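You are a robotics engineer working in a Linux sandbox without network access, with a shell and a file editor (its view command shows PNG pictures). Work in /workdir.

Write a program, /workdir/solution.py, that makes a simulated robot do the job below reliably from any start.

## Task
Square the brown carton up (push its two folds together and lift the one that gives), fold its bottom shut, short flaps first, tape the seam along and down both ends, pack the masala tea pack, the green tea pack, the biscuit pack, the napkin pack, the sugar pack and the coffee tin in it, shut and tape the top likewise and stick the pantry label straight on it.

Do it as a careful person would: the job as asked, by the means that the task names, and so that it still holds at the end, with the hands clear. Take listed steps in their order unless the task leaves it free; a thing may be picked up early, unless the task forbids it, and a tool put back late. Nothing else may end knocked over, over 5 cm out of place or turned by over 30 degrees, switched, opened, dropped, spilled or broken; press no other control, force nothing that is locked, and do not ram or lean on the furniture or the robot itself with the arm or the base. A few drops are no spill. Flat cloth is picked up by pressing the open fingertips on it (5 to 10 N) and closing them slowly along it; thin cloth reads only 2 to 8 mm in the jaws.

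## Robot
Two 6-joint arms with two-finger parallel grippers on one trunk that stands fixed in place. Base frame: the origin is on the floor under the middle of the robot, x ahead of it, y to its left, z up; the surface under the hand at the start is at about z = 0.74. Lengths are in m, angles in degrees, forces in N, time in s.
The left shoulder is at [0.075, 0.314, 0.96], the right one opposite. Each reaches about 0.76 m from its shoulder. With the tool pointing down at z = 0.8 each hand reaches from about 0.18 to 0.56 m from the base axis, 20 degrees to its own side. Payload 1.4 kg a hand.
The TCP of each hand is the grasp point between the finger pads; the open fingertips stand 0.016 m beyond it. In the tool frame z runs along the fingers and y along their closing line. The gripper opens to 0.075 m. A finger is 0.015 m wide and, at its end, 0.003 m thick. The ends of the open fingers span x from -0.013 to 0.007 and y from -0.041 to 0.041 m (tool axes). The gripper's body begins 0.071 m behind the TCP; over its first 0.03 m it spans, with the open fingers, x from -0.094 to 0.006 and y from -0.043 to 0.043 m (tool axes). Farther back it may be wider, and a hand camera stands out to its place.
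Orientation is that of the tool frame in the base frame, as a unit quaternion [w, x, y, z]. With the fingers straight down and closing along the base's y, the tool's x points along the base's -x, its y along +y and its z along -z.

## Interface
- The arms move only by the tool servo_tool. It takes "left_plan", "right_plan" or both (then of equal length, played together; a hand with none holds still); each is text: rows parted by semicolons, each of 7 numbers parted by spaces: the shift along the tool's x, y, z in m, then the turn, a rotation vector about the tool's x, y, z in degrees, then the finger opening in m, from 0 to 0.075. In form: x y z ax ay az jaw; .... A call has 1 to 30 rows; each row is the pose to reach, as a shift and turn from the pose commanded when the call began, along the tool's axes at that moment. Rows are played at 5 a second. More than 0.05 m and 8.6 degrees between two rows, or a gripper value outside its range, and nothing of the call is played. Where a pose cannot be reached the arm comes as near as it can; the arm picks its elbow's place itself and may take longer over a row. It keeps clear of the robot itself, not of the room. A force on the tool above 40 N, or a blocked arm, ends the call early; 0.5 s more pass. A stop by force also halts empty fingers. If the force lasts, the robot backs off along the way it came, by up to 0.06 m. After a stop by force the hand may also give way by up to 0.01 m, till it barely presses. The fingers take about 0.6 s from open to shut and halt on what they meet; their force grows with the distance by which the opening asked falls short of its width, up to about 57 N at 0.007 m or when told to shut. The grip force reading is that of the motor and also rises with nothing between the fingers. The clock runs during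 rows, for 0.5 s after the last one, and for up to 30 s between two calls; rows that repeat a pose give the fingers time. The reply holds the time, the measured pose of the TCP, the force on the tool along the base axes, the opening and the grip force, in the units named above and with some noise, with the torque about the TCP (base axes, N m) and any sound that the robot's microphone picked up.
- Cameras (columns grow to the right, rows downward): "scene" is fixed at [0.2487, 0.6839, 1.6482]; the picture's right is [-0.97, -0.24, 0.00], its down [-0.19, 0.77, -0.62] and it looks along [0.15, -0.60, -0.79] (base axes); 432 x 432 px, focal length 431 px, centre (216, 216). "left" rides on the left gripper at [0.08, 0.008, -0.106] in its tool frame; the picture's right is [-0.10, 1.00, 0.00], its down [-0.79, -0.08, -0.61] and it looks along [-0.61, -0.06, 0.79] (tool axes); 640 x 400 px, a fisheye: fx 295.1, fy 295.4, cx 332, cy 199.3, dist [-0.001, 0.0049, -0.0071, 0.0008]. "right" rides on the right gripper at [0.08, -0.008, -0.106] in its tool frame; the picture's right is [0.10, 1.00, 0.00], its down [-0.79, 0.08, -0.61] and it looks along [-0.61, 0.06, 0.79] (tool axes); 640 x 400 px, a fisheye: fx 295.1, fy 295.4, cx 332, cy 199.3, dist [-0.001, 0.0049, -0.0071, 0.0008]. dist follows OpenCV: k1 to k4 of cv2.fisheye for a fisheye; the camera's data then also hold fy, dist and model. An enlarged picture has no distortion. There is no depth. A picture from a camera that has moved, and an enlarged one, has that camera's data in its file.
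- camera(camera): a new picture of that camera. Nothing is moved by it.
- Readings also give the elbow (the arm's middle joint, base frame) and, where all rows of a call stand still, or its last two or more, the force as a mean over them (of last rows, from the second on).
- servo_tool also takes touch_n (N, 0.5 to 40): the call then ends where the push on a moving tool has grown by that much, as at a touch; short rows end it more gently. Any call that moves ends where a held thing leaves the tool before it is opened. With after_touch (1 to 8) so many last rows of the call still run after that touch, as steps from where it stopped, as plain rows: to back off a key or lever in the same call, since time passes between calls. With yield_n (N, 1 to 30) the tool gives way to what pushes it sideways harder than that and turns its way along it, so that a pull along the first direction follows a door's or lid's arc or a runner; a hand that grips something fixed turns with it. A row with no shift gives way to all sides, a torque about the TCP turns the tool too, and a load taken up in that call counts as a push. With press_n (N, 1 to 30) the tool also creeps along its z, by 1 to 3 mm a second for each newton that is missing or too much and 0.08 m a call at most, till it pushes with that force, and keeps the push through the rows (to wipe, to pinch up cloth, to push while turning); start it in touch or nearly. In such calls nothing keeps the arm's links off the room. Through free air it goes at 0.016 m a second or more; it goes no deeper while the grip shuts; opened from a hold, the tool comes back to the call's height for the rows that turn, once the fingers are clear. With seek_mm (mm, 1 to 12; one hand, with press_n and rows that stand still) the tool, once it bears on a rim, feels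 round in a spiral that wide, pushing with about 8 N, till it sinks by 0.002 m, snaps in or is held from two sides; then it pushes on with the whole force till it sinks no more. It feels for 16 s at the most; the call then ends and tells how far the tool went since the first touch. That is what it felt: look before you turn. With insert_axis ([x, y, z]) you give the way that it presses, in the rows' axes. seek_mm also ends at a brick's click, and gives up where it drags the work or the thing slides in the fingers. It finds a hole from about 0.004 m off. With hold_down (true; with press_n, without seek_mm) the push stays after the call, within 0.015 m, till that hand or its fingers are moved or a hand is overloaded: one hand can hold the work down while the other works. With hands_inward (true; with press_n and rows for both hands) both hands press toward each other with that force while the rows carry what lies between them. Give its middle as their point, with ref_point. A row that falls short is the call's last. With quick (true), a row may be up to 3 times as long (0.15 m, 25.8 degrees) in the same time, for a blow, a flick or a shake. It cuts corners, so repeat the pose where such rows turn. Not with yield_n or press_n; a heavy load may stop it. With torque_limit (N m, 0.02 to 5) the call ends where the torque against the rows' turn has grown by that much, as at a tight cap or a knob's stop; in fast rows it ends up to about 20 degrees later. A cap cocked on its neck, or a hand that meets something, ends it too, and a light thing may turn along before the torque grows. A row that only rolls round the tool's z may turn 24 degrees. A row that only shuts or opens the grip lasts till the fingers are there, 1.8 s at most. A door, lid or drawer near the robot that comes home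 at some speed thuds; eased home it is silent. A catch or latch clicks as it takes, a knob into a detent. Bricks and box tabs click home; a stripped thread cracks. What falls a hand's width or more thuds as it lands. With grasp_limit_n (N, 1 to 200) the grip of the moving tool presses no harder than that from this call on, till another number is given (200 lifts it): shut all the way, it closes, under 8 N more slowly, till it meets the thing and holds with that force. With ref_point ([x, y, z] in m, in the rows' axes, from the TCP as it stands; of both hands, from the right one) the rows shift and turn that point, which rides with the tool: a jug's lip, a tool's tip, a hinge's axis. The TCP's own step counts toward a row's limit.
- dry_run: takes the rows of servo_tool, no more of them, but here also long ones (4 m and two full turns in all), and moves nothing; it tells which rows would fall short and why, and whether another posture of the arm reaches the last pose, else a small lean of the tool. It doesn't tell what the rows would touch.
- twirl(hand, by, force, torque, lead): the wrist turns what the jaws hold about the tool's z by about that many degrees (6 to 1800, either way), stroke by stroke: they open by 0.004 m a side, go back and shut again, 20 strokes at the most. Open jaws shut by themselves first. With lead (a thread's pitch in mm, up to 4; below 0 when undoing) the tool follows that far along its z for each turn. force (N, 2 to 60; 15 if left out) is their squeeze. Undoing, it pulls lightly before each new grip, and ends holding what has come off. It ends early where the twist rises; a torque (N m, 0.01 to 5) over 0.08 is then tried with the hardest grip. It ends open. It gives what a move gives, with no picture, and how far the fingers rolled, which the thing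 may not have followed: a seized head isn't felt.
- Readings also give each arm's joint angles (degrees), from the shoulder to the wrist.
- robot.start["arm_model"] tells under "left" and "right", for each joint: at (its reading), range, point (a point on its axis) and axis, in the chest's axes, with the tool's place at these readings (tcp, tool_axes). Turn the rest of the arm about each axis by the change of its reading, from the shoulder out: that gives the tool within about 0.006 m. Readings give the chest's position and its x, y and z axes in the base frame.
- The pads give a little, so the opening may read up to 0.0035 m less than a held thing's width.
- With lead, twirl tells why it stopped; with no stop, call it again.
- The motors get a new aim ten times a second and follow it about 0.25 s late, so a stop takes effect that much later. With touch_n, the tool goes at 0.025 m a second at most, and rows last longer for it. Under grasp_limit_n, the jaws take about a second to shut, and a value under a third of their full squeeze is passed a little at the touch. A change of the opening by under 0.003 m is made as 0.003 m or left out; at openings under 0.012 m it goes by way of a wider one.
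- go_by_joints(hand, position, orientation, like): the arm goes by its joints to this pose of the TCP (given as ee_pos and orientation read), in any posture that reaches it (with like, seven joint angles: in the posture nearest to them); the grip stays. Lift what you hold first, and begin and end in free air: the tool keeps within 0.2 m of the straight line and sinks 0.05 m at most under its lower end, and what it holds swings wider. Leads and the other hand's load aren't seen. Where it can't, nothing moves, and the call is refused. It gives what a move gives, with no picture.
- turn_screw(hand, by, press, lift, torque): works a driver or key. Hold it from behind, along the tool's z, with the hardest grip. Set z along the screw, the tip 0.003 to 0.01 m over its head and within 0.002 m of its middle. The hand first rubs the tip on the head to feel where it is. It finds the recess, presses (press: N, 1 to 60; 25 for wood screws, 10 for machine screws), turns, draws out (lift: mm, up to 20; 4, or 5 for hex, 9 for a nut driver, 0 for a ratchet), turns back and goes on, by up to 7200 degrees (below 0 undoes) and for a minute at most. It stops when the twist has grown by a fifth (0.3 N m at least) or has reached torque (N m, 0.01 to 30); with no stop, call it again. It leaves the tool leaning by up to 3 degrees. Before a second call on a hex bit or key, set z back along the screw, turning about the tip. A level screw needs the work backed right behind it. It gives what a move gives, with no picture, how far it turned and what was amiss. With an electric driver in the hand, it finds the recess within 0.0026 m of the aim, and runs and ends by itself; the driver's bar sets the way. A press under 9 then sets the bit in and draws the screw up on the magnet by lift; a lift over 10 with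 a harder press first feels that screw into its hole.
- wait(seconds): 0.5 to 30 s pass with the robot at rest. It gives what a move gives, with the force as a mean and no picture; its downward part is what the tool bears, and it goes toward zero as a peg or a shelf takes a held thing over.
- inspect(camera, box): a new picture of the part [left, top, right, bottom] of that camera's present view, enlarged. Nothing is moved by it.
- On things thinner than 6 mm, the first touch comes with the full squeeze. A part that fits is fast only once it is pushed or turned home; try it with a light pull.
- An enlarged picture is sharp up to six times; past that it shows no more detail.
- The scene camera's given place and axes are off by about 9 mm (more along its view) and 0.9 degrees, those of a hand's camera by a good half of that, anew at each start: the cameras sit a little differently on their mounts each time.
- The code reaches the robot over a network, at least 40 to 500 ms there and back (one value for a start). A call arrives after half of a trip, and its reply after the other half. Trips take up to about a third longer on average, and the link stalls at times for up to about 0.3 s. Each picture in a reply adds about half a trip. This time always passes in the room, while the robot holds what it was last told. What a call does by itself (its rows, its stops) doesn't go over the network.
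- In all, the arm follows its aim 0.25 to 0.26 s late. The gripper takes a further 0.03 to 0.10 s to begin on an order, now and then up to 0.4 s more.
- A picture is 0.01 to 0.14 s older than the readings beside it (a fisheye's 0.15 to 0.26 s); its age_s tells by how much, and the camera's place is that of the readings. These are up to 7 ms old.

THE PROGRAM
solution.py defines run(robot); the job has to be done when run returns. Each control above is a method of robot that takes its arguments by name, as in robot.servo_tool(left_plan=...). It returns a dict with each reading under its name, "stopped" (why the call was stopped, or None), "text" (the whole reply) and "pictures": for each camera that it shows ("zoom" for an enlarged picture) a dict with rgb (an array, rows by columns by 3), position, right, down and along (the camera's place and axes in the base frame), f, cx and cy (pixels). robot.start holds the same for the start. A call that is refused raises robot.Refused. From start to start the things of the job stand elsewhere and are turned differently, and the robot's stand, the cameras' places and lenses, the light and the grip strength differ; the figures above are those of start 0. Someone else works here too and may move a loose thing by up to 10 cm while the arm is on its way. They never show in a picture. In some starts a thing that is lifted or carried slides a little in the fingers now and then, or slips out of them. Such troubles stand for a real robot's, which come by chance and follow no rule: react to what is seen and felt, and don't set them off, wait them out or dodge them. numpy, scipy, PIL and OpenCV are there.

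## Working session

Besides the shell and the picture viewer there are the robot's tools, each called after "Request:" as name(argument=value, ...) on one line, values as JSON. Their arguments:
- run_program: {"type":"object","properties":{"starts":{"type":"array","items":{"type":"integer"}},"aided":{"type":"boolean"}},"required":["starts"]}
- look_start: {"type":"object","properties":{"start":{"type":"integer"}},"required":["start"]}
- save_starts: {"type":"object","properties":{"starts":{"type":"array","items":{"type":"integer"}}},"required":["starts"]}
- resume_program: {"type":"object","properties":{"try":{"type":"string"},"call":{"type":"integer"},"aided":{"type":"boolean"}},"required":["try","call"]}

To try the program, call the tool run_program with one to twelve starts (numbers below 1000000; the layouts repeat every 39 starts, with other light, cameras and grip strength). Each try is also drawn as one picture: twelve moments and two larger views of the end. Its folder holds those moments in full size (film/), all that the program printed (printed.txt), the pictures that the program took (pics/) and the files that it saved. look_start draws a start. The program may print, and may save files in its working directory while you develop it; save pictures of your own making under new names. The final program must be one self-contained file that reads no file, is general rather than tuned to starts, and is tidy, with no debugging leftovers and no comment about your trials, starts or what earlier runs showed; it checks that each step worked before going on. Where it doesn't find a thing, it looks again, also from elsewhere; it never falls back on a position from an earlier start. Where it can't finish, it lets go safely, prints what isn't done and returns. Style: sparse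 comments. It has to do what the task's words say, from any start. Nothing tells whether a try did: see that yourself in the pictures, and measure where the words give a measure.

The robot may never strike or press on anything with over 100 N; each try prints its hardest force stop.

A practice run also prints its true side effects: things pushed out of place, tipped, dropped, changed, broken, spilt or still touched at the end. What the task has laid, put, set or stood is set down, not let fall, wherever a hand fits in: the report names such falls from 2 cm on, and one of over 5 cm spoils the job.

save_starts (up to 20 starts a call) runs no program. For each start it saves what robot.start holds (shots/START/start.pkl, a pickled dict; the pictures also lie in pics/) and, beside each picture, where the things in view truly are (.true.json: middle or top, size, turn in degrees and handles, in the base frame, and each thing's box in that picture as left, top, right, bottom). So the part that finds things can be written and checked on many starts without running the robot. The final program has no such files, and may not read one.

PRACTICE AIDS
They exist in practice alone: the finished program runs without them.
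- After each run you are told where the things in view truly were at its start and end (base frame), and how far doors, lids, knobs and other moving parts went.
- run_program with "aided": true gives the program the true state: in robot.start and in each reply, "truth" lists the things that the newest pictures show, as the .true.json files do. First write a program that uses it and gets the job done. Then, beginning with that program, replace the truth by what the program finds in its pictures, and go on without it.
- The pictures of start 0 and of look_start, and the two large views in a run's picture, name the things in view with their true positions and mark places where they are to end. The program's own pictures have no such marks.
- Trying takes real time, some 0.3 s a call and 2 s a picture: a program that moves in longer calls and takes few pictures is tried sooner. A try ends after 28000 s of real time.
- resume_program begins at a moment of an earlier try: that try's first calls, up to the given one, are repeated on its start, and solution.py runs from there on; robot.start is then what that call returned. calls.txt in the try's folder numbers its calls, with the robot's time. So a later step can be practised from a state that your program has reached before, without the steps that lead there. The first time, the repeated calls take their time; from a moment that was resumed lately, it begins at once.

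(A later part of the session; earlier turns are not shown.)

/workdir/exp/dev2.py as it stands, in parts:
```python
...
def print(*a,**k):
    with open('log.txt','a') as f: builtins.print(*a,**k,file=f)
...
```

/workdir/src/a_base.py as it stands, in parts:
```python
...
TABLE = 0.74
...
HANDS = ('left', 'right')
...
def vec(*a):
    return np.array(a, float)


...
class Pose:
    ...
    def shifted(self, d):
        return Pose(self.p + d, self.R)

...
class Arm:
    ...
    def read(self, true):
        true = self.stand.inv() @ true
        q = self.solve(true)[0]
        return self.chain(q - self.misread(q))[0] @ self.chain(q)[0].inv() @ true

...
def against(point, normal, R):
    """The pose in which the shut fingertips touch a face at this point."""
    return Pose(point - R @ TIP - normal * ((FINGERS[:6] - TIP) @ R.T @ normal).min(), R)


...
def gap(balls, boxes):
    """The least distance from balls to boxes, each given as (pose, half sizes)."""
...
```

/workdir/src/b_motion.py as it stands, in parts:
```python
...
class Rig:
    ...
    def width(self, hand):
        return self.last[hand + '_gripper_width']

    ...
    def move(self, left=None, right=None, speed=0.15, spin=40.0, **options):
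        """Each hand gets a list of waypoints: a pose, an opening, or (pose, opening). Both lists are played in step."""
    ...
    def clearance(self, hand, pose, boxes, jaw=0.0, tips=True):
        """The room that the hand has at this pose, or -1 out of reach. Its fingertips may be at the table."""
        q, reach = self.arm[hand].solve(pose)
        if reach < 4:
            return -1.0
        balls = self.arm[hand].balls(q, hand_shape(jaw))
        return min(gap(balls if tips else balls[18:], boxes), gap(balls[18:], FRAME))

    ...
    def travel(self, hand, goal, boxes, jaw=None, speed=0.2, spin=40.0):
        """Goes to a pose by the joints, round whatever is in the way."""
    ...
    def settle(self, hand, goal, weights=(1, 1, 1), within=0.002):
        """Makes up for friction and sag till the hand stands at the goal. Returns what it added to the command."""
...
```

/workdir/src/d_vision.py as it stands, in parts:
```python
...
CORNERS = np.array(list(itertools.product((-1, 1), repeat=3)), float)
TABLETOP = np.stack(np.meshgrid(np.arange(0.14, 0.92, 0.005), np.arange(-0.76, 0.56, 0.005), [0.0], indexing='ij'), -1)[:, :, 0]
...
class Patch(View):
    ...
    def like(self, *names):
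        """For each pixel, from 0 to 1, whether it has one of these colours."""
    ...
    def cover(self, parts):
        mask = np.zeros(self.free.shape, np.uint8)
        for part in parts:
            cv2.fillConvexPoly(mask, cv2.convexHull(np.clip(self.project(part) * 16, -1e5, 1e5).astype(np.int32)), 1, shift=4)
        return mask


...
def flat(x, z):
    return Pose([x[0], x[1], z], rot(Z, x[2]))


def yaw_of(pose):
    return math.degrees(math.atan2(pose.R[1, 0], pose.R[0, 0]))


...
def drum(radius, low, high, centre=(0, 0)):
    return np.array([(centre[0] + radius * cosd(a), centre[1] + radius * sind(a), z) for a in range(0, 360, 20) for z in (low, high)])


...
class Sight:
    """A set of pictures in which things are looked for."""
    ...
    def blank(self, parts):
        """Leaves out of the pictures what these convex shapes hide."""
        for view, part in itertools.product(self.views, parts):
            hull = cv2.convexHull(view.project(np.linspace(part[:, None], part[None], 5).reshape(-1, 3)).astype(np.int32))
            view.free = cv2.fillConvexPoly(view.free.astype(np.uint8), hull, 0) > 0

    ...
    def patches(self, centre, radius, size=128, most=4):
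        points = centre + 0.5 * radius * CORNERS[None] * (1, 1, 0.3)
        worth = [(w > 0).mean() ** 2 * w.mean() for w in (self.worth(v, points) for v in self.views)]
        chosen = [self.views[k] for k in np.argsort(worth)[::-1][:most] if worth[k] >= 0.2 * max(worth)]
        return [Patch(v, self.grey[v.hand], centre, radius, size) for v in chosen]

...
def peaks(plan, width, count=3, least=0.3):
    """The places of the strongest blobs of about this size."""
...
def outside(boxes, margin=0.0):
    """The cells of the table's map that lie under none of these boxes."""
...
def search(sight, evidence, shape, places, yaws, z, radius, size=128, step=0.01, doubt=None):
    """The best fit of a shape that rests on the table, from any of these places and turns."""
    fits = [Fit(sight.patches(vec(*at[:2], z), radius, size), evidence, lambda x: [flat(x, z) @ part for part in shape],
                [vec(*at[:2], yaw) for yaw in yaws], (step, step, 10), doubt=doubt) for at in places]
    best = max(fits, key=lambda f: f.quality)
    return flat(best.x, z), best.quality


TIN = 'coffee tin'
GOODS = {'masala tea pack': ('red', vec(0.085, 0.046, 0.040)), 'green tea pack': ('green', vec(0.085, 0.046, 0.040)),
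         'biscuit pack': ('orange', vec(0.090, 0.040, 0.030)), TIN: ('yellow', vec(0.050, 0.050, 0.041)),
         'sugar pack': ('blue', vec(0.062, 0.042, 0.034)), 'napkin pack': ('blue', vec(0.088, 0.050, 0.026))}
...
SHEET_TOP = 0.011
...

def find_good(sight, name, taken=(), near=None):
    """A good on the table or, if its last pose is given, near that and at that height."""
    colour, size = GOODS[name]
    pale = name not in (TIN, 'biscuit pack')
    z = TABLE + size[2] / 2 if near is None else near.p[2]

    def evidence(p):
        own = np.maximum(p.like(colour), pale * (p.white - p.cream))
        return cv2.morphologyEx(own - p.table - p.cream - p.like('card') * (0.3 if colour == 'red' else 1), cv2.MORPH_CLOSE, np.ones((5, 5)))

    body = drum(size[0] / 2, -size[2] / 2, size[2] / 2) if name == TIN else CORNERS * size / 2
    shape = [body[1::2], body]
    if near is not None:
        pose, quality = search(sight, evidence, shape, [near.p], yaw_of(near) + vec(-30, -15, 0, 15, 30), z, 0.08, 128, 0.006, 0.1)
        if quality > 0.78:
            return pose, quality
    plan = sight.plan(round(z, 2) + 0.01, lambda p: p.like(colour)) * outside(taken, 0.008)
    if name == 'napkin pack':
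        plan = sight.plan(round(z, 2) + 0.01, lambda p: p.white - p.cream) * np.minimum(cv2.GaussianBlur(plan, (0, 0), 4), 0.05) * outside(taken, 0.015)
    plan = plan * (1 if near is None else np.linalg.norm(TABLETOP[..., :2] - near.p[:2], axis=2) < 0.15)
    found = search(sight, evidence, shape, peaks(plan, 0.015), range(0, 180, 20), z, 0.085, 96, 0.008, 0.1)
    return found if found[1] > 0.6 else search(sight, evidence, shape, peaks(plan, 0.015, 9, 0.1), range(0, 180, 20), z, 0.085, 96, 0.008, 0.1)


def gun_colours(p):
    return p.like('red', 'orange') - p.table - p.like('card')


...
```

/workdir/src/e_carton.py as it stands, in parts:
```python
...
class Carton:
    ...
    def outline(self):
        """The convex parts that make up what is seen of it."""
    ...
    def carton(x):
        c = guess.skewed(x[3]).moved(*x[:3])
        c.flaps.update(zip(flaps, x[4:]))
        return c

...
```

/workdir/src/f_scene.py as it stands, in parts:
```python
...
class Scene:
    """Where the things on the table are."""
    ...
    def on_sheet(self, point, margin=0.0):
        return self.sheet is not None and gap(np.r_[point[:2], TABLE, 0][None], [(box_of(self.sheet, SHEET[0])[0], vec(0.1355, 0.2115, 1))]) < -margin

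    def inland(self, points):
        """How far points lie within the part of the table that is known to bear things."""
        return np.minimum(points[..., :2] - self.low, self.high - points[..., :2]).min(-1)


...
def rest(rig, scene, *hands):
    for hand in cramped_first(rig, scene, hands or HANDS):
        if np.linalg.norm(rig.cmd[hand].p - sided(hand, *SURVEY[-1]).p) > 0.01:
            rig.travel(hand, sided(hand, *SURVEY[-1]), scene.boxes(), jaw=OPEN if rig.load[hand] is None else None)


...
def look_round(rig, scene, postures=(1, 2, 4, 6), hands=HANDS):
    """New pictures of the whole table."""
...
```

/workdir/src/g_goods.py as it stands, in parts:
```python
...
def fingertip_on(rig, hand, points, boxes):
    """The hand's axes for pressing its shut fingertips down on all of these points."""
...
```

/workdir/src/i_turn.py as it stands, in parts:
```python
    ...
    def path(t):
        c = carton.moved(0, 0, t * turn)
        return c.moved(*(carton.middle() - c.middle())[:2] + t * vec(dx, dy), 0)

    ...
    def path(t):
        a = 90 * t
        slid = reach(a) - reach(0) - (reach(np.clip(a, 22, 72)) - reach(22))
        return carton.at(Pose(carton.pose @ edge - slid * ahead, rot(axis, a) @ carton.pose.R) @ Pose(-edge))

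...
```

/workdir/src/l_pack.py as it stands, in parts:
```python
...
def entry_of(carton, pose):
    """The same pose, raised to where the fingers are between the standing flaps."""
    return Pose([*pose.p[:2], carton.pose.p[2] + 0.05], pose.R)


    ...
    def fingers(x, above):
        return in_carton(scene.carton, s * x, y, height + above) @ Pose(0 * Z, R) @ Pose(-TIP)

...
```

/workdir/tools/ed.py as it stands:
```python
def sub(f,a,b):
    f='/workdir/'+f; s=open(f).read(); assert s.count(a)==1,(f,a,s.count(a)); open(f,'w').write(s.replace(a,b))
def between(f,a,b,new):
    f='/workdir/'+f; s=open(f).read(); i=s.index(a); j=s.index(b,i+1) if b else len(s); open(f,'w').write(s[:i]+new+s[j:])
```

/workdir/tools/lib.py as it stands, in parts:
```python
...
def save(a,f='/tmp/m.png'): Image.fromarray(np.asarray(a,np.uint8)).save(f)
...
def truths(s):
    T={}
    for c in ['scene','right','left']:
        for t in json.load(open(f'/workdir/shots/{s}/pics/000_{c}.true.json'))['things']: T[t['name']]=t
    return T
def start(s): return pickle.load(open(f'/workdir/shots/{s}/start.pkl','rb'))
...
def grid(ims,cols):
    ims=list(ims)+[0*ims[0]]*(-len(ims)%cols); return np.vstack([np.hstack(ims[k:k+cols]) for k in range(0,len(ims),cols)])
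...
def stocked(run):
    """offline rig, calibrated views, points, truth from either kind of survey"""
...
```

```bash
cd /workdir && cat src/g_goods.py src/l_pack.py
```

```text
SOFT = 11
TILTS = (0, 10, -10, 20, -20, 30, -30, 40)
AT_END = ((30, -0.021), (35, -0.016), (26, -0.024))
PACKING = {'masala tea pack': AT_END, 'green tea pack': AT_END, 'biscuit pack': AT_END,
           'napkin pack': ((-1, 0.026), (-4, 0.02)), 'sugar pack': ((-1, 0.011), (-4, 0.005)), TIN: ((-2, 0), (1, 0.004))}


def twins(name, pose):
    """The poses in which a good looks the same."""
    return [pose @ Pose(0 * Z, rot(Z, a)) for a in range(0, 360, 30 if name == TIN else 180)]


def grip_on(name, tilt, offset=0.0, lean=0):
    """The hand's pose in a good's frame."""
    height, R = GOODS[name][1][2], rot(X, lean) @ leaned(0, tilt)
    return Pose(vec(offset, 0, height / 2 - min(0.021, height - 0.01)) - R @ TIP, R)


def opening(name, slack):
    return min(OPEN, GOODS[name][1][1] + 2 * slack)


def hold_at(rig, hand, name, pose, grip, boxes):
    """The hand's pose with this grip on a good that stands at this pose, or None if it doesn't fit there."""
    for twin in twins(name, pose):
        at = twin @ grip
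        if all(rig.clearance(hand, at.shifted(up * Z), boxes, opening(name, 0.008)) > 0.007 for up in (0.06, 0)):
            return at
    return None


def ways_to_take(rig, hand, name, pose, boxes, leans=(0, 12, -12)):
    for lean, tilt in itertools.product(leans, TILTS):
        if hold_at(rig, hand, name, pose, grip_on(name, tilt, 0, lean), boxes):
            yield tilt, 0.0, lean


def look_down(rig, hand, at, tilt, boxes):
    """A pose over this tilted one from which the camera sees a good's top."""
    poses = (Pose(at.p + 0.08 * Z, at.R @ rot(Y, max(tilt - less, 0))) for less in (5, 15, 25))
    return next((p for p in poses if rig.clearance(hand, p, boxes, OPEN) > 0.02), at.shifted(0.06 * Z))


def see_good(rig, scene, name, hand):
    """Looks at a good from where the hand is. True if it is about where it was thought to be."""
    old = scene.goods[name]
    others = [(pose, GOODS[n][1] / 2) for n, pose in scene.goods.items() if n != name]
    pose, quality = find_good(Sight(rig, [rig.look(hand)]), name, others, old)
    if quality < 0.55:
        find_again(rig, scene, name)
        return False
    scene.goods[name] = Pose(pose.p, old.R if name == TIN else pose.R)
    return np.linalg.norm(pose.p - old.p) < 0.025 and (name == TIN or abs(wrap(yaw_of(pose) - yaw_of(old), 180)) < 25)


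def look_for(rig, scene, name):
    """Searches the table for a good and notes where it is. False if it isn't there."""
    for postures in ((1, 2, 4, 6), (0, 3, 5, 6)):
        sight = look_round(rig, scene, postures)
        sight.blank(scene.carton.outline() if scene.carton else [])
        pose, quality = find_good(sight, name, scene.boxes(name, 'carton'))
        if quality > 0.55:
            scene.goods[name] = pose.shifted(SHEET_TOP * Z * scene.on_sheet(pose.p))
            return True
    return False


def find_again(rig, scene, name):
    if not look_for(rig, scene, name):
        raise Failed(f'the {name} was lost')


def undisturbed(rig, scene):
    """Looks whether the loose things still stand where they did, and notes where not."""
    sight, same = look_round(rig, scene), True
    for name, old in scene.goods.items():
        pose, quality = find_good(sight, name, scene.boxes(name), old)
        if quality > 0.7 and np.linalg.norm(pose.p - old.p) > 0.015:
            scene.goods[name], same = pose, False
    pose, quality = find_gun(sight, scene.boxes('gun'))
    if quality > 0.6 and np.linalg.norm(pose.p - scene.gun.p) > 0.02:
        scene.gun = pose
    return same


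def pick(rig, scene, name, hand, way):
    """Takes a good and lifts it a little. Returns the grip, or None if the good has moved or was missed."""
    boxes, size = scene.boxes(name), GOODS[name][1]
    at = hold_at(rig, hand, name, scene.goods[name], grip_on(name, *way), boxes)
    rest(rig, scene, HANDS[hand == 'left'])
    rig.travel(hand, look_down(rig, hand, at, way[0], boxes), scene.boxes(), jaw=OPEN)
    if not see_good(rig, scene, name, hand):
        return None
    at = min((twin @ grip_on(name, *way) for twin in twins(name, scene.goods[name])), key=lambda p: angle(p.R, at.R))
    if rig.arm[hand].margin(at, at.shifted(0.06 * Z)) < 3:
        return None
    jaw = next((j for j in (opening(name, 0.014), opening(name, 0.011)) if rig.clearance(hand, at, boxes, j) > 0.007), opening(name, 0.008))
    rig.move(**{hand: [at.shifted(0.06 * Z), (at.shifted(0.035 * Z), jaw)]}, speed=0.1)
    trim = rig.settle(hand, at.shifted(0.035 * Z), within=0.003)
    rig.move(**{hand: at.shifted(trim)}, speed=0.06)
    if not rig.ended and rig.pose(hand).p[2] < at.p[2] + 0.009:
        rig.settle(hand, at, within=0.003)
        rig.move(**{hand: [0.0] * 6}, grasp_limit_n=SOFT)
        if abs(rig.width(hand) - size[1]) < 0.008:
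            grip = (at @ grip_on(name, *way).inv()).inv() @ Pose(rig.pose(hand).p, at.R)
            grip = Pose(grip.p * (1, 0, 1), grip_on(name, way[0]).R) if not way[2] else grip_on(name, *way[:2])
            rig.move(**{hand: rig.cmd[hand].shifted(0.06 * Z)}, speed=0.08)
            if holding(rig, hand, name):
                rig.load[hand] = np.c_[grip.inv() @ (CORNERS * (size / 2 - 0.006)), np.full(8, 0.006)]
                return grip
    rig.move(**{hand: [jaw, jaw, at.shifted(0.07 * Z)]}, speed=0.1)
    return None


def holding(rig, hand, name):
    return rig.width(hand) > GOODS[name][1][1] - 0.012


def let_go(rig, hand, jaw):
    rig.load[hand] = None
    rig.move(**{hand: [jaw] * 4})


def put(rig, scene, name, hand, grip, goal):
    """Carries a good to a pose on the table and sets it down. False if it slipped out on the way."""
    boxes = scene.boxes(name)
    at = hold_at(rig, hand, name, goal, grip, boxes) or max((twin @ grip for twin in twins(name, goal)), key=lambda p: rig.clearance(hand, p, boxes))
    rig.travel(hand, at.shifted(0.06 * Z), boxes, speed=0.15)
    if not holding(rig, hand, name):
        rig.load[hand] = None
        find_again(rig, scene, name)
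        return False
    rig.move(**{hand: at.shifted(0.015 * Z)}, speed=0.08)
    trim = rig.settle(hand, at.shifted(0.015 * Z), within=0.003)
    rig.move(**{hand: at.shifted(trim - 0.003 * Z)}, speed=0.04)
    let_go(rig, hand, opening(name, 0.008))
    rig.move(**{hand: at.shifted(0.06 * Z)}, speed=0.1)
    scene.goods[name] = goal
    return True


def free_spots(scene, name, zones, spacing):
    """Poses on the table, clear of these zones and with room for the fingers, the nearest first."""
    size, here = GOODS[name][1], scene.goods[name].p
    spaces = [cv2.distanceTransform(free.astype(np.uint8), cv2.DIST_L2, 5) * 0.005 - size[1] / 2 - margin for free, margin in (
        (outside(scene.boxes(name)), spacing), (outside(zones) & (scene.inland(TABLETOP) > 0.006), 0.004))]
    space, spots = np.minimum(*spaces), []
    for yaw in (0,) if name == TIN else range(0, 180, 30):
        i, j = np.round((size[0] - size[1] + 0.01) / 0.01 * vec(cosd(yaw), sind(yaw))).astype(int)
        free = np.minimum.reduce([np.roll(space, (s * i, s * j), (0, 1)) for s in (-1, 0, 1)])[::2, ::2] > 0
        spots += [flat((*p[:2], yaw), TABLE + size[2] / 2) for p in TABLETOP[::2, ::2][free] if p[1] > 0 and math.hypot(p[0] - 0.06, p[1] - 0.3) < 0.57]
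    return sorted(spots, key=lambda s: np.linalg.norm(s.p - here))


def handy(rig, name, pose, boxes):
    return next(ways_to_take(rig, 'left', name, pose, boxes, (0,)), None) is not None


def packing_way(rig, name, pose, boxes):
    """A grip on a good that stands here with which the left hand also fits into the carton."""
    return next(((*way, 0) for way in PACKING[name] if hold_at(rig, 'left', name, pose, grip_on(name, *way), boxes)), None)


def plan_carry(rig, scene, name, spots, hands=HANDS):
    """The hand, its way of gripping and the goal with which a good gets to the first spot that will do."""
    boxes = scene.boxes(name)
    ways = [(hand, way) for hand in hands for way in itertools.islice(ways_to_take(rig, hand, name, scene.goods[name], boxes), 4)]
    for spot in spots if ways else ():
        for hand, way in ways:
            if hold_at(rig, hand, name, spot, grip_on(name, way[0]), boxes):
                return hand, way, spot
    return None


def fingertip_on(rig, hand, points, boxes):
    """The hand's axes for pressing its shut fingertips down on all of these points."""
    for tilt, roll in itertools.product((20, 30, 40, 50, 57, 64), (0, 60, -60, 90, -90)):
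        R = leaned(heading(rig.arm[hand], points[0]), tilt, roll)
        if all(rig.clearance(hand, against(p, Z, R), boxes, tips=False) > 0.008 for p in (points[0] + 0.035 * Z, points[0], points[-1])):
            return R
    return None


def pressed_along(rig, hand, path, press, pull):
    """Commands under which the fingertips press down and then pull along a path."""
    way = unit(path[-1].p - path[0].p)
    return [rig.arm[hand].braced(p, [(p @ TIP, press * Z - (k > 0) * pull * way)]) for k, p in enumerate(path)]


def plan_drag(rig, scene, name):
    """The hand, its axes and the goal with which a good is drawn to where it is easier to take."""
    start, boxes, size = scene.goods[name], scene.boxes(name), GOODS[name][1]
    outline = np.c_[CORNERS * (size / 2 - 0.012) * (1, 1, 0), np.full(8, 0.012)]
    outline = np.vstack([outline[::2], outline[::2] * (0, 1, 1, 1)])

    def room(pose):
        return gap(np.c_[pose @ outline[:, :3] - (size[2] / 2 - 0.003) * Z, outline[:, 3]], boxes)

    options = []
    for hand, heading in itertools.product(HANDS, range(90, 271, 15)):
        for far in np.arange(0.015, 0.25, 0.015):
            goal = start.shifted(far * rot(Z, heading) @ X)
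            if room(goal) < min(0.008, room(start)) or scene.inland(goal.p) < 0.05:
                break
            reach = np.linalg.norm((goal.p - rig.arm[hand].base)[:2])
            if far > 0.025:
                options.append((max(reach, 0.47) + 0.15 * far + 0.02 * (hand == 'right') + max(0.03 - room(goal), 0), hand, goal))
    options.sort(key=lambda o: o[0])
    for sure in (True, False):
        for _, hand, goal in options[:150]:
            if not sure or next(ways_to_take(rig, hand, name, goal, boxes), None):
                R = fingertip_on(rig, hand, [p @ (size[2] / 2 * Z) for p in (start, goal)], boxes)
                if R is not None:
                    return hand, R, goal
    return None


def drag(rig, scene, name, hand, R, goal):
    """Presses the shut fingertips on a good and draws it over the table."""
    top = GOODS[name][1][2] / 2 * Z
    rest(rig, scene, HANDS[hand == 'left'])
    rig.travel(hand, against(scene.goods[name].p + top + 0.03 * Z, Z, R), scene.boxes(), jaw=OPEN)
    if not see_good(rig, scene, name, hand):
        return
    start, way = scene.goods[name], goal.p - scene.goods[name].p
    above = against(start.p + top + 0.012 * Z - 0.005 * unit(way), Z, R)
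    rig.move(**{hand: [0.0, 0.0, above]}, speed=0.08)
    rig.settle(hand, above, within=0.003)
    if rig.touch(hand, -Z, 0.035):
        at = rig.pose(hand)
        rig.move(**{hand: pressed_along(rig, hand, [at.shifted(t * way) for t in np.linspace(0, 1, 6)], 4, 1.5)}, speed=0.05)
        scene.goods[name] = start.shifted((rig.pose(hand).p - at.p) * (1, 1, 0))
    rig.move(**{hand: [rig.pose(hand), (rig.pose(hand).shifted(0.05 * Z), OPEN)]}, speed=0.08)
    see_good(rig, scene, name, hand)


def in_zones(name, pose, zones):
    return not outside(zones)[~outside([(pose, GOODS[name][1] / 2 - 0.009)])].all()


def plan_clearing(rig, scene, name, zones, later):
    """The next move that brings a good nearer to a free spot where the left hand can take it later."""
    boxes = scene.boxes(name, 'carton') + later
    spots = (s for spacing in (0.03, 0.016) for s in free_spots(scene, name, zones, spacing) if s.p[1] > 0.21 or handy(rig, name, s, boxes))
    if plan := plan_carry(rig, scene, name, spots, ['left']):
        return plan
    if scene.goods[name].p[1] < 0.05 and not any(scene.on_sheet(p.p) for p in scene.goods.values()):
        z = TABLE + SHEET_TOP + GOODS[name][1][2] / 2
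        spots = [flat((x, y, yaw), z) for x in (0.32, 0.35, 0.38, 0.29, 0.41, 0.44) for y in (0, -0.04) for yaw in (90, 60, 120, 0, 30, 150)]
        return plan_carry(rig, scene, name, (s for s in spots if scene.on_sheet(s.p, 0.05) and handy(rig, name, s, scene.boxes(name))), ['right'])
    return None


def clear(rig, scene, zones, later, urgent=None):
    """Moves the goods out of the zones, to where they can be taken while the boxes in later stand on the table."""
    for _ in range(24):
        if urgent:
            todo = [n for n, p in scene.goods.items() if in_zones(n, p, urgent)]
        else:
            todo = [n for n, p in scene.goods.items()
                    if in_zones(n, p, zones) or p.p[1] < 0.2 and not handy(rig, n, p, scene.boxes(n, 'carton') + later)]
        if not todo:
            return
        todo.sort(key=lambda n: (not scene.on_sheet(scene.goods[n].p), -scene.goods[n].p[1]))
        for name in todo:
            if plan := plan_clearing(rig, scene, name, zones, later):
                if grip := pick(rig, scene, name, *plan[:2]):
                    put(rig, scene, name, plan[0], grip, plan[2])
                break
        else:
            name, plan = next(((n, plan) for n in todo if (plan := plan_drag(rig, scene, n))), (None, None))
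            if plan is None:
                break
            drag(rig, scene, name, *plan)
    raise Failed('no room could be made for the carton')


FLOOR, INSIDE = 0.008, 0.085
# Two rows of three; the first two of a row are pushed to the long walls. Each is let down at x, y and slid to the right.
SLOTS = {'masala tea pack': (0.022, -0.074, 0.011), 'green tea pack': (-0.022, -0.074, 0.011), 'biscuit pack': (0, -0.074, 0.011),
         'napkin pack': (0.022, 0.034, 0), 'sugar pack': (-0.022, 0.019, 0), TIN: (-0.003, 0.012, 0)}


def in_carton(carton, x, y, height):
    """A frame over the carton's floor, leaning so that the wrist of a hand on it stays clear of the flaps."""
    lean = 260 * (x + 0.018 * (y > 0))
    return carton.pose @ Pose(vec(x, y, FLOOR + height - carton.depth), rot(Z, -90) @ rot(X, lean))


def lower_into(rig, over, at, dodges):
    """Goes down from one pose to the other, a little aside if something is met. Returns the trim that got it there."""
    trim = rig.settle('left', over)
    for dodge in dodges:
        for t in (0.42, 0.7, 1):
            rig.move(left=over.toward(at, t).shifted(trim + dodge), speed=0.05)
            if rig.ended or rig.pose('left').p[2] > over.toward(at, t).p[2] + 0.009:
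                break
        else:
            rp(rig,f'low {(rig.pose("left").p-at.p).round(3)}')
            return trim + dodge
        snap(rig); rp(rig,f'BLOCKED {t} {(rig.pose("left").p-over.toward(at,t).p).round(3)}')
        rig.move(left=[over.shifted(trim + dodge), over.shifted(trim)], speed=0.08)
    return None


def entry_of(carton, pose):
    """The same pose, raised to where the fingers are between the standing flaps."""
    return Pose([*pose.p[:2], carton.pose.p[2] + 0.05], pose.R)


def push_aside(rig, scene, name):
    """The shut fingertips go down beside a good and push it to its wall. True if they got there."""
    x, y, _ = SLOTS[name]
    (_, width, height), s, across = GOODS[name][1], math.copysign(1, x), scene.carton.pose.R[:, 0]
    y, R = (-0.08, leaned(9 * s, 40)) if y < 0 else (0.008, leaned(0, -1))

    def fingers(x, above):
        return in_carton(scene.carton, s * x, y, height + above) @ Pose(0 * Z, R) @ Pose(-TIP)

    over, end, done = fingers(-0.02, 0.016), fingers(INSIDE - width + 0.003, -0.015), False
    if rig.cmd['left'].p[2] > scene.carton.pose.p[2] + 0.03:
        rig.travel('left', entry_of(scene.carton, fingers(0, 0)), scene.boxes(), jaw=0.0)
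    rig.move(left=[(over, 0.0), over], speed=0.08)
    trim = lower_into(rig, over, fingers(-0.02, -0.015), [k * across for k in (0, -0.006 * s, 0.006 * s)])
    if trim is not None:
        rig.move(left=end.shifted(trim), speed=0.04); rp(rig,f'pushed {(rig.pose("left").p-end.p).round(3)} {good_in(rig,scene,name)}')
        done = s * (end.p - rig.pose('left').p) @ across < 0.014
        rig.move(left=fingers(0.015, -0.012).shifted(trim), speed=0.08)
    rig.move(left=[fingers(0, 0.016), entry_of(scene.carton, fingers(0, 0))], speed=0.08)
    return done


def stow(rig, scene, name, grip):
    """Takes a good down the middle of the carton and sets it in its slot. False if it is still outside."""
    x, y, slide = SLOTS[name]
    (across, along, _), (_, width, height) = scene.carton.pose.R.T, GOODS[name][1]
    slot = in_carton(scene.carton, x, y, height / 2 + 0.002)
    at = slot.shifted(abs(slot.R[2, 1]) * width / 2 * Z) @ grip
    over, entry = at.shifted(0.046 * Z), entry_of(scene.carton, in_carton(scene.carton, 0, y + 0.004 * (y < 0), 0) @ grip)
    rig.travel('left', entry, scene.boxes(name), speed=0.12, spin=30)
    if not holding(rig, 'left', name):
        let_go(rig, 'left', OPEN)
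        return not look_for(rig, scene, name)
    rig.move(left=[over.shifted(0.012 * Z - 0.2 * x * across), over], speed=0.08)
    trim = lower_into(rig, over, at, [0 * Z, 0.008 * along, 0.008 * across, -0.008 * across, -0.008 * along, 0.016 * along])
    if trim is None and holding(rig, 'left', name):
        rig.move(left=entry, speed=0.08)
        put(rig, scene, name, 'left', grip, scene.goods[name])
        return False
    if trim is not None:
        rig.move(left=[at.shifted(trim - slide * along + up * Z) for up in (0.002, -0.002)], speed=0.04); rp(rig,f'set {(rig.pose("left").p-at.p).round(3)} {good_in(rig,scene,name)}')
    let_go(rig, 'left', opening(name, 0.004))
    rig.move(left=[over.shifted(-slide / 2 * along)] + [entry] * (abs(x) < 0.01), speed=0.08)
    return True


def restage(rig, scene, name):
    """Moves a good to where the left hand can take it in the way that its slot asks for."""
    boxes = scene.boxes(name)
    spots = (s for spacing in (0.03, 0.016) for s in free_spots(scene, name, [(scene.carton.pose, vec(0.11, 0.15, 0))], spacing)
             if packing_way(rig, name, s, boxes))
    if plan := plan_carry(rig, scene, name, spots, ['left']):
        if grip := pick(rig, scene, name, *plan[:2]):
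            put(rig, scene, name, plan[0], grip, plan[2])
    elif plan := plan_drag(rig, scene, name):
        drag(rig, scene, name, *plan)
    return plan is not None


def pack_good(rig, scene, name):
    for _ in range(8):
        bring(rig, scene, scene.stowage @ flat((0, 0.005, -3), 0), near=0.02, askew=5)
        way = packing_way(rig, name, scene.goods[name], scene.boxes(name))
        if way is None:
            if not restage(rig, scene, name):
                raise Failed(f'the {name} is out of reach')
        elif grip := pick(rig, scene, name, 'left', way):
            if stow(rig, scene, name, grip):
                return
            see_carton(rig, scene)
    raise Failed(f'the {name} could not be packed')


def pack(rig, scene):
    for name in [name for name in SLOTS if name in scene.goods]:
        pack_good(rig, scene, name)
        del scene.goods[name]
        for _ in range(3):
            placed = abs(SLOTS[name][0]) < 0.01 or push_aside(rig, scene, name)
            see_carton(rig, scene)
            if placed:
                break
```

```bash
cd /workdir && cat > /tmp/t.py <<'E'
import sys,time; sys.path.insert(0,'/workdir/tools')
from lib import *; import lib
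for run in '095_start25 104_start39 104_start52 104_start55 076_start1 106_start92'.split():
    g,views,pts,T=stocked(run); S=Scene(g,views,pts); T0=truths(int(run.split('start')[1])%39)
    for n in GOODS:
        if np.linalg.norm((S.goods[n].p-T[n]['centre'])[:2])>.03: print(run,n,S.goods[n].p,T[n]['centre'],T0.get(n,{}).get('centre'))
E
python3 /tmp/t.py
```

```text
095_start25 sugar pack [0.538 0.242 0.757] [0.611, -0.286, 0.757] [0.642, -0.208, 0.757]
095_start25 napkin pack [ 0.637 -0.196  0.753] [0.546, 0.241, 0.753] [0.546, 0.241, 0.753]
104_start39 masala tea pack [0.305 0.196 0.76 ] [0.364, 0.172, 0.76] [0.302, 0.194, 0.76]
104_start52 biscuit pack [0.49  0.182 0.755] [0.414, 0.162, 0.755] [0.489, 0.191, 0.755]
104_start55 green tea pack [0.457 0.334 0.76 ] [0.476, 0.391, 0.76] [0.468, 0.336, 0.76]
076_start1 biscuit pack [0.579 0.196 0.755] [0.631, 0.265, 0.755] [0.589, 0.2, 0.755]
```

```bash
cd /workdir && cat > /tmp/t.py <<'E'
import sys,time; sys.path.insert(0,'/workdir/tools')
from lib import *; import lib
ims=[]
for run in '095_start25 104_start39 104_start52 104_start55 106_start92 106_start105 106_start106 106_start110 106_start112 106_start115'.split():
    g,views,pts,T=stocked(run); s=Sight(g,views); o=[]
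    for n in ('sugar pack','napkin pack'):
        c=vec(*truths(int(run.split('start')[1])%39).get(n,T[n])['centre'])
        for m in ('sugar pack','napkin pack'):
            P,q=find_good(s,m,(),flat((*c[:2],T[n]['yaw']),c[2])) if 0 else (None,None)
            size=GOODS[m][1]; body=CORNERS*size/2
            def ev(p):
                own=np.maximum(p.like('blue'),p.white-p.cream); return cv2.morphologyEx(own-p.table-p.cream-p.like('card'),cv2.MORPH_CLOSE,np.ones((5,5)))
            P,q=search(s,ev,[body[1::2],body],[c],range(0,180,20),TABLE+size[2]/2,.085,96,.008,.1)
            ps=s.patches(P.p,.085,96); cs=[p.cover([P@body[1::2]])*p.free for p in ps]
            b=sum(np.vdot(c_,p.like('blue')) for c_,p in zip(cs,ps)); w=sum(np.vdot(c_,p.white) for c_,p in zip(cs,ps))
            o.append(f'{m[:3]}@{n[:3]} q{q:.2f} b{b/(b+w):.2f}')
        ims.append(ps[0].rgb)
    print(run,*o,sep=' | ')
save(grid(ims,10))
E
python3 /tmp/t.py
```

```text
095_start25 | sug@sug q0.74 b0.82 | nap@sug q0.63 b0.83 | sug@nap q0.83 b0.19 | nap@nap q0.84 b0.18
104_start39 | sug@sug q0.96 b0.76 | nap@sug q0.79 b0.80 | sug@nap q0.79 b0.14 | nap@nap q0.88 b0.14
104_start52 | sug@sug q0.89 b0.80 | nap@sug q0.84 b0.88 | sug@nap q0.71 b0.16 | nap@nap q0.79 b0.23
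104_start55 | sug@sug q0.94 b0.84 | nap@sug q0.83 b0.88 | sug@nap q0.83 b0.23 | nap@nap q0.88 b0.29
106_start92 | sug@sug q0.94 b0.85 | nap@sug q0.73 b0.90 | sug@nap q0.77 b0.11 | nap@nap q0.79 b0.12
106_start105 | sug@sug q0.96 b0.86 | nap@sug q0.77 b0.88 | sug@nap q0.80 b0.26 | nap@nap q0.86 b0.25
106_start106 | sug@sug q0.93 b0.84 | nap@sug q0.84 b0.88 | sug@nap q0.79 b0.08 | nap@nap q0.80 b0.08
106_start110 | sug@sug q0.96 b0.81 | nap@sug q0.80 b0.87 | sug@nap q0.77 b0.22 | nap@nap q0.84 b0.26
106_start112 | sug@sug q0.96 b0.79 | nap@sug q0.80 b0.83 | sug@nap q0.87 b0.15 | nap@nap q0.85 b0.22
106_start115 | sug@sug q0.95 b0.82 | nap@sug q0.82 b0.87 | sug@nap q0.79 b0.19 | nap@nap q0.85 b0.28
```

View /tmp/m.png

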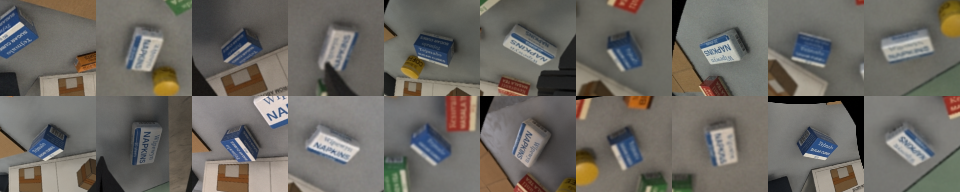

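```bash
cd /workdir && python3 - <<'E'
import sys; sys.path.insert(0,'tools')
from ed import *
f='src/d_vision.py'
s=open(f).read()
a=s.index('def find_good('); b=s.index('def gun_colours')
s=s[:a]+'''def find_good(sight, name, taken=(), near=None, on_end=False):
    """A good on the table or, if its last pose is given, near that and at that height."""
    colour, size = GOODS[name][0], np.roll(GOODS[name][1], -on_end)
    pale = name not in (TIN, 'biscuit pack')
    z = TABLE + size[2] / 2 if near is None else near.p[2]
    body = drum(size[0] / 2, -size[2] / 2, size[2] / 2) if name == TIN else CORNERS * size / 2

    def evidence(p):
        own = np.maximum(p.like(colour), pale * (p.white - p.cream))
        return cv2.morphologyEx(own - p.table - p.cream - p.like('card') * (0.3 if colour == 'red' else 1), cv2.MORPH_CLOSE, np.ones((5, 5)))

    def fit(at, yaws=range(0, 180, 20), detail=(0.085, 96, 0.008)):
        pose, quality = search(sight, evidence, [body[1::2], body], [at], yaws, z, *detail, 0.1)
        if colour == 'blue':
            white = sum(np.vdot(p.cover([pose @ body[1::2]]) * p.free, p.white - p.like('blue')) for p in sight.patches(pose.p, 0.085, 64))
            quality *= 1 if (white > 0) == (name == 'napkin pack') else 0.75
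        return pose, quality

    if near is not None and (found := fit(near.p, yaw_of(near) + vec(-30, -15, 0, 15, 30), (0.08, 128, 0.006)))[1] > 0.78:
        return found
    plan = sight.plan(round(z, 2) + 0.01, lambda p: p.like(colour)) * outside(taken, 0.008)
    if name == 'napkin pack':
        plan = sight.plan(round(z, 2) + 0.01, lambda p: p.white - p.cream) * np.minimum(cv2.GaussianBlur(plan, (0, 0), 4), 0.05) * outside(taken, 0.015)
    plan = plan * (1 if near is None else np.linalg.norm(TABLETOP[..., :2] - near.p[:2], axis=2) < 0.15)
    for places in (peaks(plan, 0.015), peaks(plan, 0.015, 8, 0.1)):
        found = max(map(fit, places), key=lambda f: f[1])
        if found[1] > 0.6:
            break
    return found


'''+s[b:]
open(f,'w').write(s)
f='src/g_goods.py'
s=open(f).read()
a=s.index('def look_for('); b=s.index('def find_again')
s=s[:a]+'''def topple(rig, scene, name, pose):
    """Pushes over a good that has come to stand on its end. False if there is no room for that."""
    size, boxes = np.roll(GOODS[name][1], -1), scene.boxes(name)
    top, itself = pose.p + (size[2] / 2 - 0.012) * Z, [(pose, size / 2)]
    for spare, k, s, hand in itertools.product((0.1, 0.07), (1, 0), (1, -1), HANDS):
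        way = s * pose.R[:, k]
        fallen = np.linspace(pose.p + 0.04 * way, pose.p + spare * way, 4)
        if gap(np.c_[fallen[:, :2], np.full((4, 2), (TABLE + 0.03, 0.02))], boxes) > 0 and scene.inland(fallen[-1]) > 0:
            points = [top - (size[k] / 2 + 0.025) * way, top + 0.03 * way]
            R = fingertip_on(rig, hand, points, boxes)
            if R is not None and rig.clearance(hand, against(points[0], Z, R), itself) > 0.008:
                rest(rig, scene, HANDS[hand == 'left'])
                rig.travel(hand, against(points[0] + 0.035 * Z, Z, R), boxes + itself, jaw=0.0)
                trim = rig.settle(hand, against(points[0], Z, R), within=0.003)
                rig.move(**{hand: [against(p + trim, Z, R) for p in (points[1], points[1] + 0.05 * Z)]}, speed=0.1)
                return True
    return False


def look_for(rig, scene, name):
    """Searches the table for a good, sees that it lies flat and notes where it is. False if it isn't there."""
    for postures in ((1, 2, 4, 6), (0, 3, 5, 6)) * 2:
        sight = look_round(rig, scene, postures)
        sight.blank(scene.carton.outline() if scene.carton else [])
        pose, quality = find_good(sight, name, scene.boxes(name, 'carton'))
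        upright, better = find_good(sight, name, scene.boxes(name, 'carton'), on_end=name != TIN); print('look_for',name,quality,better)
        if better > max(quality + 0.02, 0.6) and topple(rig, scene, name, upright):
            continue
        if quality > 0.55:
            scene.goods[name] = pose.shifted(SHEET_TOP * Z * scene.on_sheet(pose.p))
            return True
    return False


'''+s[b:]
open(f,'w').write(s)
sub(f,"if abs(rig.width(hand) - size[1]) < 0.008:","if size[2] - 0.007 < rig.width(hand) < size[1] + 0.008:")
sub(f,"return rig.width(hand) > GOODS[name][1][1] - 0.012","return rig.width(hand) > GOODS[name][1][2] - 0.01")
sub(f,"itertools.product(HANDS, range(90, 271, 15))","itertools.product(HANDS, range(0, 360, 15))")
sub(f,"scene.inland(goal.p) < 0.05:","scene.inland(goal.p) < min(0.05, scene.inland(start.p)):")
f='src/l_pack.py'
sub(f,"    rig.move(left=[(over, 0.0), over], speed=0.08)\n","    rig.move(left=[0.0] * 3)\n    if rig.width('left') > 0.01:\n        rig.move(left=[0.06] * 3 + [entry_of(scene.carton, fingers(0, 0))], speed=0.08)\n        return False\n    rig.move(left=[over, over], speed=0.08)\n")
E
cat src/b_motion.py; cat tools/t_pack.py
```

```text
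FRAME = [(Pose([0.5, 0, TABLE - 0.1]), vec(0.45, 1, 0.1)), (Pose([0.0, 0, 0.872]), vec(0.164, 0.45, 0.029)),
         (Pose([-0.04, 0, 1.3]), vec(0.03, 0.04, 0.5))] + [(Pose([0.06, y, 0.95]), vec(0.05, 0.05, 0.06)) for y in (0.3, -0.3)]
SWEEP = np.radians([0.55, 0.55, 0.5, 0.28, 0.22, 0.11])


class Failed(Exception):
    pass


class Rig:
    """Both arms: keeps the commanded poses and turns waypoints into rows."""

    def __init__(self, robot):
        self.robot = robot
        self.last, self.ended = robot.start, None
        chest = np.array(robot.start['chest position'])
        self.arm = {h: Arm(robot.start['arm_model'][h], chest) for h in HANDS}
        self.given = {h: self.reading(h).inv() @ View(robot.start['pictures'][h]).pose for h in HANDS}
        self.mount = dict(self.given)
        self.sent = {h: self.reading(h) for h in HANDS}
        self.cmd = {h: self.pose(h) for h in HANDS}
        self.jaw = {h: min(OPEN, self.width(h)) for h in HANDS}
        self.load, self.weight, self.heard = dict.fromkeys(HANDS), dict.fromkeys(HANDS), ''
        self.feel()

    def feel(self):
        self.balls = {h: self.arm[h].balls(self.joints(h), self.shape(h)) for h in HANDS}

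    def pose(self, hand):
        return self.arm[hand].true(self.reading(hand))

    def reading(self, hand):
        w, x, y, z = self.last[hand + '_orientation']
        return Pose(self.last[hand + '_ee_pos'], Rotation.from_quat([x, y, z, w]).as_matrix())

    def joints(self, hand):
        return self.arm[hand].solve(self.pose(hand))[0]

    def width(self, hand):
        return self.last[hand + '_gripper_width']

    def force(self, hand):
        return np.array(self.last[hand + '_wrist_force'])

    def move(self, left=None, right=None, speed=0.15, spin=40.0, **options):
        """Each hand gets a list of waypoints: a pose, an opening, or (pose, opening). Both lists are played in step."""
        plans = {h: p if isinstance(p, list) else [p] for h, p in (('left', left), ('right', right)) if p is not None}
        rows = {h: [] for h in plans}
        at = {h: (self.cmd[h], self.jaw[h]) for h in plans}
        for k in range(max(len(p) for p in plans.values())):
            goal, n = {}, 1
            for h, plan in plans.items():
                w = plan[k] if k < len(plan) else None
                goal[h] = at[h] if w is None else w if isinstance(w, tuple) else (w, at[h][1]) if isinstance(w, Pose) else (at[h][0], w)
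                n = max(n, np.linalg.norm(goal[h][0].p - at[h][0].p) / (0.2 * min(speed, 0.235)),
                        angle(goal[h][0].R, at[h][0].R) / (0.2 * min(spin, 41.0)))
            n = math.ceil(n - 1e-6)
            for h in plans:
                (a, ja), (b, jb) = at[h], goal[h]
                rows[h] += [(self.bearing(h, a.toward(b, i / n)), ja + (jb - ja) * i / n) for i in range(1, n + 1)]
            at = goal
        rows = self.smoothed(rows)
        total = len(next(iter(rows.values())))
        size = math.ceil(total / math.ceil(total / 30))
        for first in range(0, total, size):
            if self.play({h: r[first:first + size] for h, r in rows.items()}, **options):
                return self.ended
        self.cmd.update({h: self.arm[h].nearest(at[h][0]) for h in plans})
        return None

    def bearing(self, hand, pose):
        """The nearest command within reach that brings the hand, with what it carries, to this pose."""
        arm, weight = self.arm[hand], self.weight[hand]
        return arm.nearest(pose if weight is None else arm.braced(pose, [(pose @ weight[0], -weight[1] * Z)]))

    def smoothed(self, rows):
        """Splits the steps that have grown too long where a pose was out of reach."""
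        out = {h: [(self.arm[h].true(self.sent[h]), None)] for h in rows}
        for step in zip(*rows.values()):
            ends = {h: (out[h][-1][0], *row) for h, row in zip(rows, step)}
            n = math.ceil(max(max(np.linalg.norm(b.p - a.p) / 0.048, angle(a.R, b.R) / 8.3, 0.1) for a, b, _ in ends.values()))
            for h, (a, b, jaw) in ends.items():
                out[h] += [(a.toward(b, i / n), jaw) for i in range(1, n + 1)]
        return {h: r[1:] for h, r in out.items()}

    def play(self, rows, **options):
        for h, part in rows.items():
            back = self.sent[h].inv()
            steps = [(back @ self.arm[h].read(pose), jaw) for pose, jaw in part]
            options[h + '_plan'] = '; '.join(
                ' '.join(f'{v:.5f}' for v in (*s.p, *np.degrees(rotvec(s.R)), min(max(jaw, 0), OPEN))) for s, jaw in steps)
        self.last = self.robot.servo_tool(**options)
        self.ended = self.last['stopped'] or next((f'{k}: {v}' for k, v in self.last.items() if 'out of reach' in k), None)
        self.heard += ' '.join(str(v) for k, v in self.last.items() if 'sound' in k or 'heard' in k)
        for h, part in rows.items():
            self.sent[h], self.jaw[h] = self.arm[h].read(part[-1][0]), part[-1][1]
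            if self.ended:
                self.rebase(h)
        self.feel()
        return self.ended

    def rebase(self, hand):
        self.cmd[hand], self.sent[hand] = self.pose(hand), self.reading(hand)

    def shape(self, hand, jaw=None):
        if self.load[hand] is None:
            return hand_shape(self.jaw[hand] if jaw is None else jaw)
        return np.vstack([hand_shape(round(self.width(hand), 3)), self.load[hand]])

    def room(self, hand, q, boxes, shape=None):
        """How far the arm at these joint angles stays from the boxes, the robot and the other arm."""
        other = HANDS[hand == 'left']
        balls = self.arm[hand].balls(q, self.shape(hand) if shape is None else shape)
        return min(gap(balls, boxes + FRAME), gap_between(balls, self.balls[other]))

    def clearance(self, hand, pose, boxes, jaw=0.0, tips=True):
        """The room that the hand has at this pose, or -1 out of reach. Its fingertips may be at the table."""
        q, reach = self.arm[hand].solve(pose)
        if reach < 4:
            return -1.0
        balls = self.arm[hand].balls(q, hand_shape(jaw))
        return min(gap(balls if tips else balls[18:], boxes), gap(balls[18:], FRAME))

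    def route(self, hand, a, b, room, margin):
        """Joint angles that lead from a to b and keep this margin, or less near the ends. Two trees grow toward each other."""
        arm, random = self.arm[hand], np.random.default_rng(0)
        ends = [(q, room(q) - 0.003) for q in (a, b)]

        def toward(p, q):
            t, length, last = 0.0, np.abs(q - p) @ SWEEP + 1e-9, p
            while last is not q:
                here = q if t >= 1 else p + t * (q - p)
                spare = room(here) - min(margin, *[least + 0.1 * np.abs(here - end) @ SWEEP for end, least in ends])
                if spare < 0:
                    break
                last, t = here, t + (spare + 0.008) / length
            return last

        def grow(tree, q):
            way = min(tree, key=lambda way: np.abs(way[-1] - q) @ SWEEP)
            tree.append(way + [toward(way[-1], q)])
            return tree[-1]

        if toward(a, b) is b:
            return [a, b]
        trees = [[[a]], [[b]]]
        for k in range(600):
            spread = 8 + k / 8
            q = arm.within(a + (b - a) * random.random() + spread * (random.normal(size=6) * (0.6, 0.7, 0.7, 1, 1, 1) - (0, 0.4, 0.3, 0, 0, 0)), 3)
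            if q[2] < 35 or np.abs(arm.solve(arm.chain(q)[0])[0] - q).max() > 1:
                continue
            first = grow(trees[k % 2], q)
            second = grow(trees[1 - k % 2], first[-1])
            if second[-1] is first[-1]:
                way = (first + second[-2::-1])[::1 - k % 2 * 2]
                for _ in range(2):
                    way = [p + t * (q - p) for p, q in zip(way, way[1:]) for t in (0, 1 / 3, 2 / 3)] + [b]
                    short = [way[0]]
                    while len(way) > 1:
                        way = way[next((i for i in range(len(way) - 1, 1, -1) if toward(way[0], way[i]) is way[i]), 1):]
                        short.append(way[0])
                    way = short
                return way
        return None

    def travel(self, hand, goal, boxes, jaw=None, speed=0.2, spin=40.0):
        """Goes to a pose by the joints, round whatever is in the way."""
        arm, jaw = self.arm[hand], self.jaw[hand] if jaw is None else jaw
        narrow = min(jaw, self.jaw[hand])
        shape = self.shape(hand, narrow)
        a, b = (arm.within(arm.solve(p)[0], 1) for p in (self.cmd[hand], goal))
        ways = (self.route(hand, a, b, lambda q: self.room(hand, q, boxes, shape), margin) for margin in (0.03, 0.02, 0.012, 0.004))
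        way = next(filter(None, ways), None)
        if way is None:
            raise Failed(f'no free way for the {hand} hand')
        poses = []
        for p, q in zip(way, way[1:]):
            poses += [arm.chain(r)[0] for r in np.linspace(p, q, int(np.abs(q - p).max() / 7) + 2)[1:]]
            poses.append(poses[-1])
        self.move(**{hand: [(p, narrow) for p in poses[:-2] + [goal]] + [jaw] * int(jaw > narrow)}, speed=speed, spin=spin)
        astray = np.linalg.norm(self.pose(hand).p - goal.p) > 0.007 or angle(self.pose(hand).R, goal.R) > 2.5
        if astray and not self.ended and self.load[hand] is None:
            self.rebase(hand)
            self.move(**{hand: goal}, speed=0.08)
        return self.ended

    def settle(self, hand, goal, weights=(1, 1, 1), within=0.002):
        """Makes up for friction and sag till the hand stands at the goal. Returns what it added to the command."""
        for _ in range(3):
            miss = (goal.p - self.pose(hand).p) * weights
            if np.linalg.norm(miss) < within or np.linalg.norm(self.cmd[hand].p + miss - goal.p) > 0.03:
                break
            self.move(**{hand: self.cmd[hand].shifted(0.9 * miss)}, speed=0.05)
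        return self.cmd[hand].p - goal.p

    def wait(self, seconds):
        self.last = self.robot.wait(seconds=seconds)

    def touch(self, hand, direction, reach, step=0.005):
        """Steps along a direction till the hand no longer follows. False if nothing was met."""
        start, stuck = self.cmd[hand], 0.0
        for k in range(1, round(reach / step) + 1):
            before = self.pose(hand).p
            self.move(**{hand: start.shifted(k * step * direction)}, speed=0.05)
            went = (self.pose(hand).p - before) @ direction
            stuck = stuck + step - went if went < 0.5 * step else 0.0
            if self.ended or stuck > 0.0065 and k > 2:
                return True
        return False

    def look(self, hand):
        view = View(self.robot.camera(camera=hand)['pictures'][hand])
        view.hand, view.jaw, view.read = hand, self.width(hand), view.pose @ self.given[hand].inv()
        return self.place(view)

    def place(self, view):
        """Gives a hand's picture the true pose of its camera and a mask of what the gripper leaves free."""
        mount = self.mount[view.hand]
        view.pose = self.arm[view.hand].true(view.read) @ mount
        rows, columns = np.indices(view.rgb.shape[:2])
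        hidden = (np.hypot(columns - view.c[0], rows - view.c[1]) > 308).astype(np.uint8)
        fingers = finger_points(view.jaw)
        body = [(x, y, z) for x in (-0.098, 0.008) for y in np.linspace(-0.05, 0.05, 5) for z in (-0.068, -0.085, -0.16)]
        for part in [np.vstack([fingers[s * fingers[:, 1] > 0], (0.008, s * (view.jaw / 2 + 0.032), -0.058)]) for s in (1, -1)] + [body]:
            cv2.fillConvexPoly(hidden, cv2.convexHull(np.round(view.project(part, mount)).astype(np.int32)), 1)
        view.free = cv2.dilate(hidden, np.ones((7, 7), np.uint8)) == 0
        return view
import sys; sys.path.insert(0,'/workdir/tools')
from t_clear import *
import t_clear
def stow(rig,S,n,grip): log.append('>'); return True
lib.stow=stow; lib.push_aside=lambda *a:True; lib.see_carton=lib.bring=lambda *a,**k:None
def one(s):
    S=fake(s); log.clear(); t0=time.time()
    try:
        make_room(g,S); log.append('||'); S.sheet=None; S.carton=Carton(S.stowage.shifted(.103*Z),shut=True); lib.pack(g,S)
    except Failed as e: log.append('FAIL '+str(e))
    k=log.index('||') if '||' in log else 0
    return f'{s} {time.time()-t0:.0f}s n={k} '+' '.join(log[k:k+22]).replace(' >','>')+(log[-1] if len(log)>k+22 else ''),(draw(S) if 'FAIL' in log[-1] else None)
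if __name__=='__main__':
    import multiprocessing as mp
    with mp.Pool(2) as p: R=p.map(one,list(map(int,sys.argv[1:])) or range(39),1)
    for r,_ in R: print(r)
    bad=[i for _,i in R if i is not None]
    if bad: save(grid(bad,3))
```

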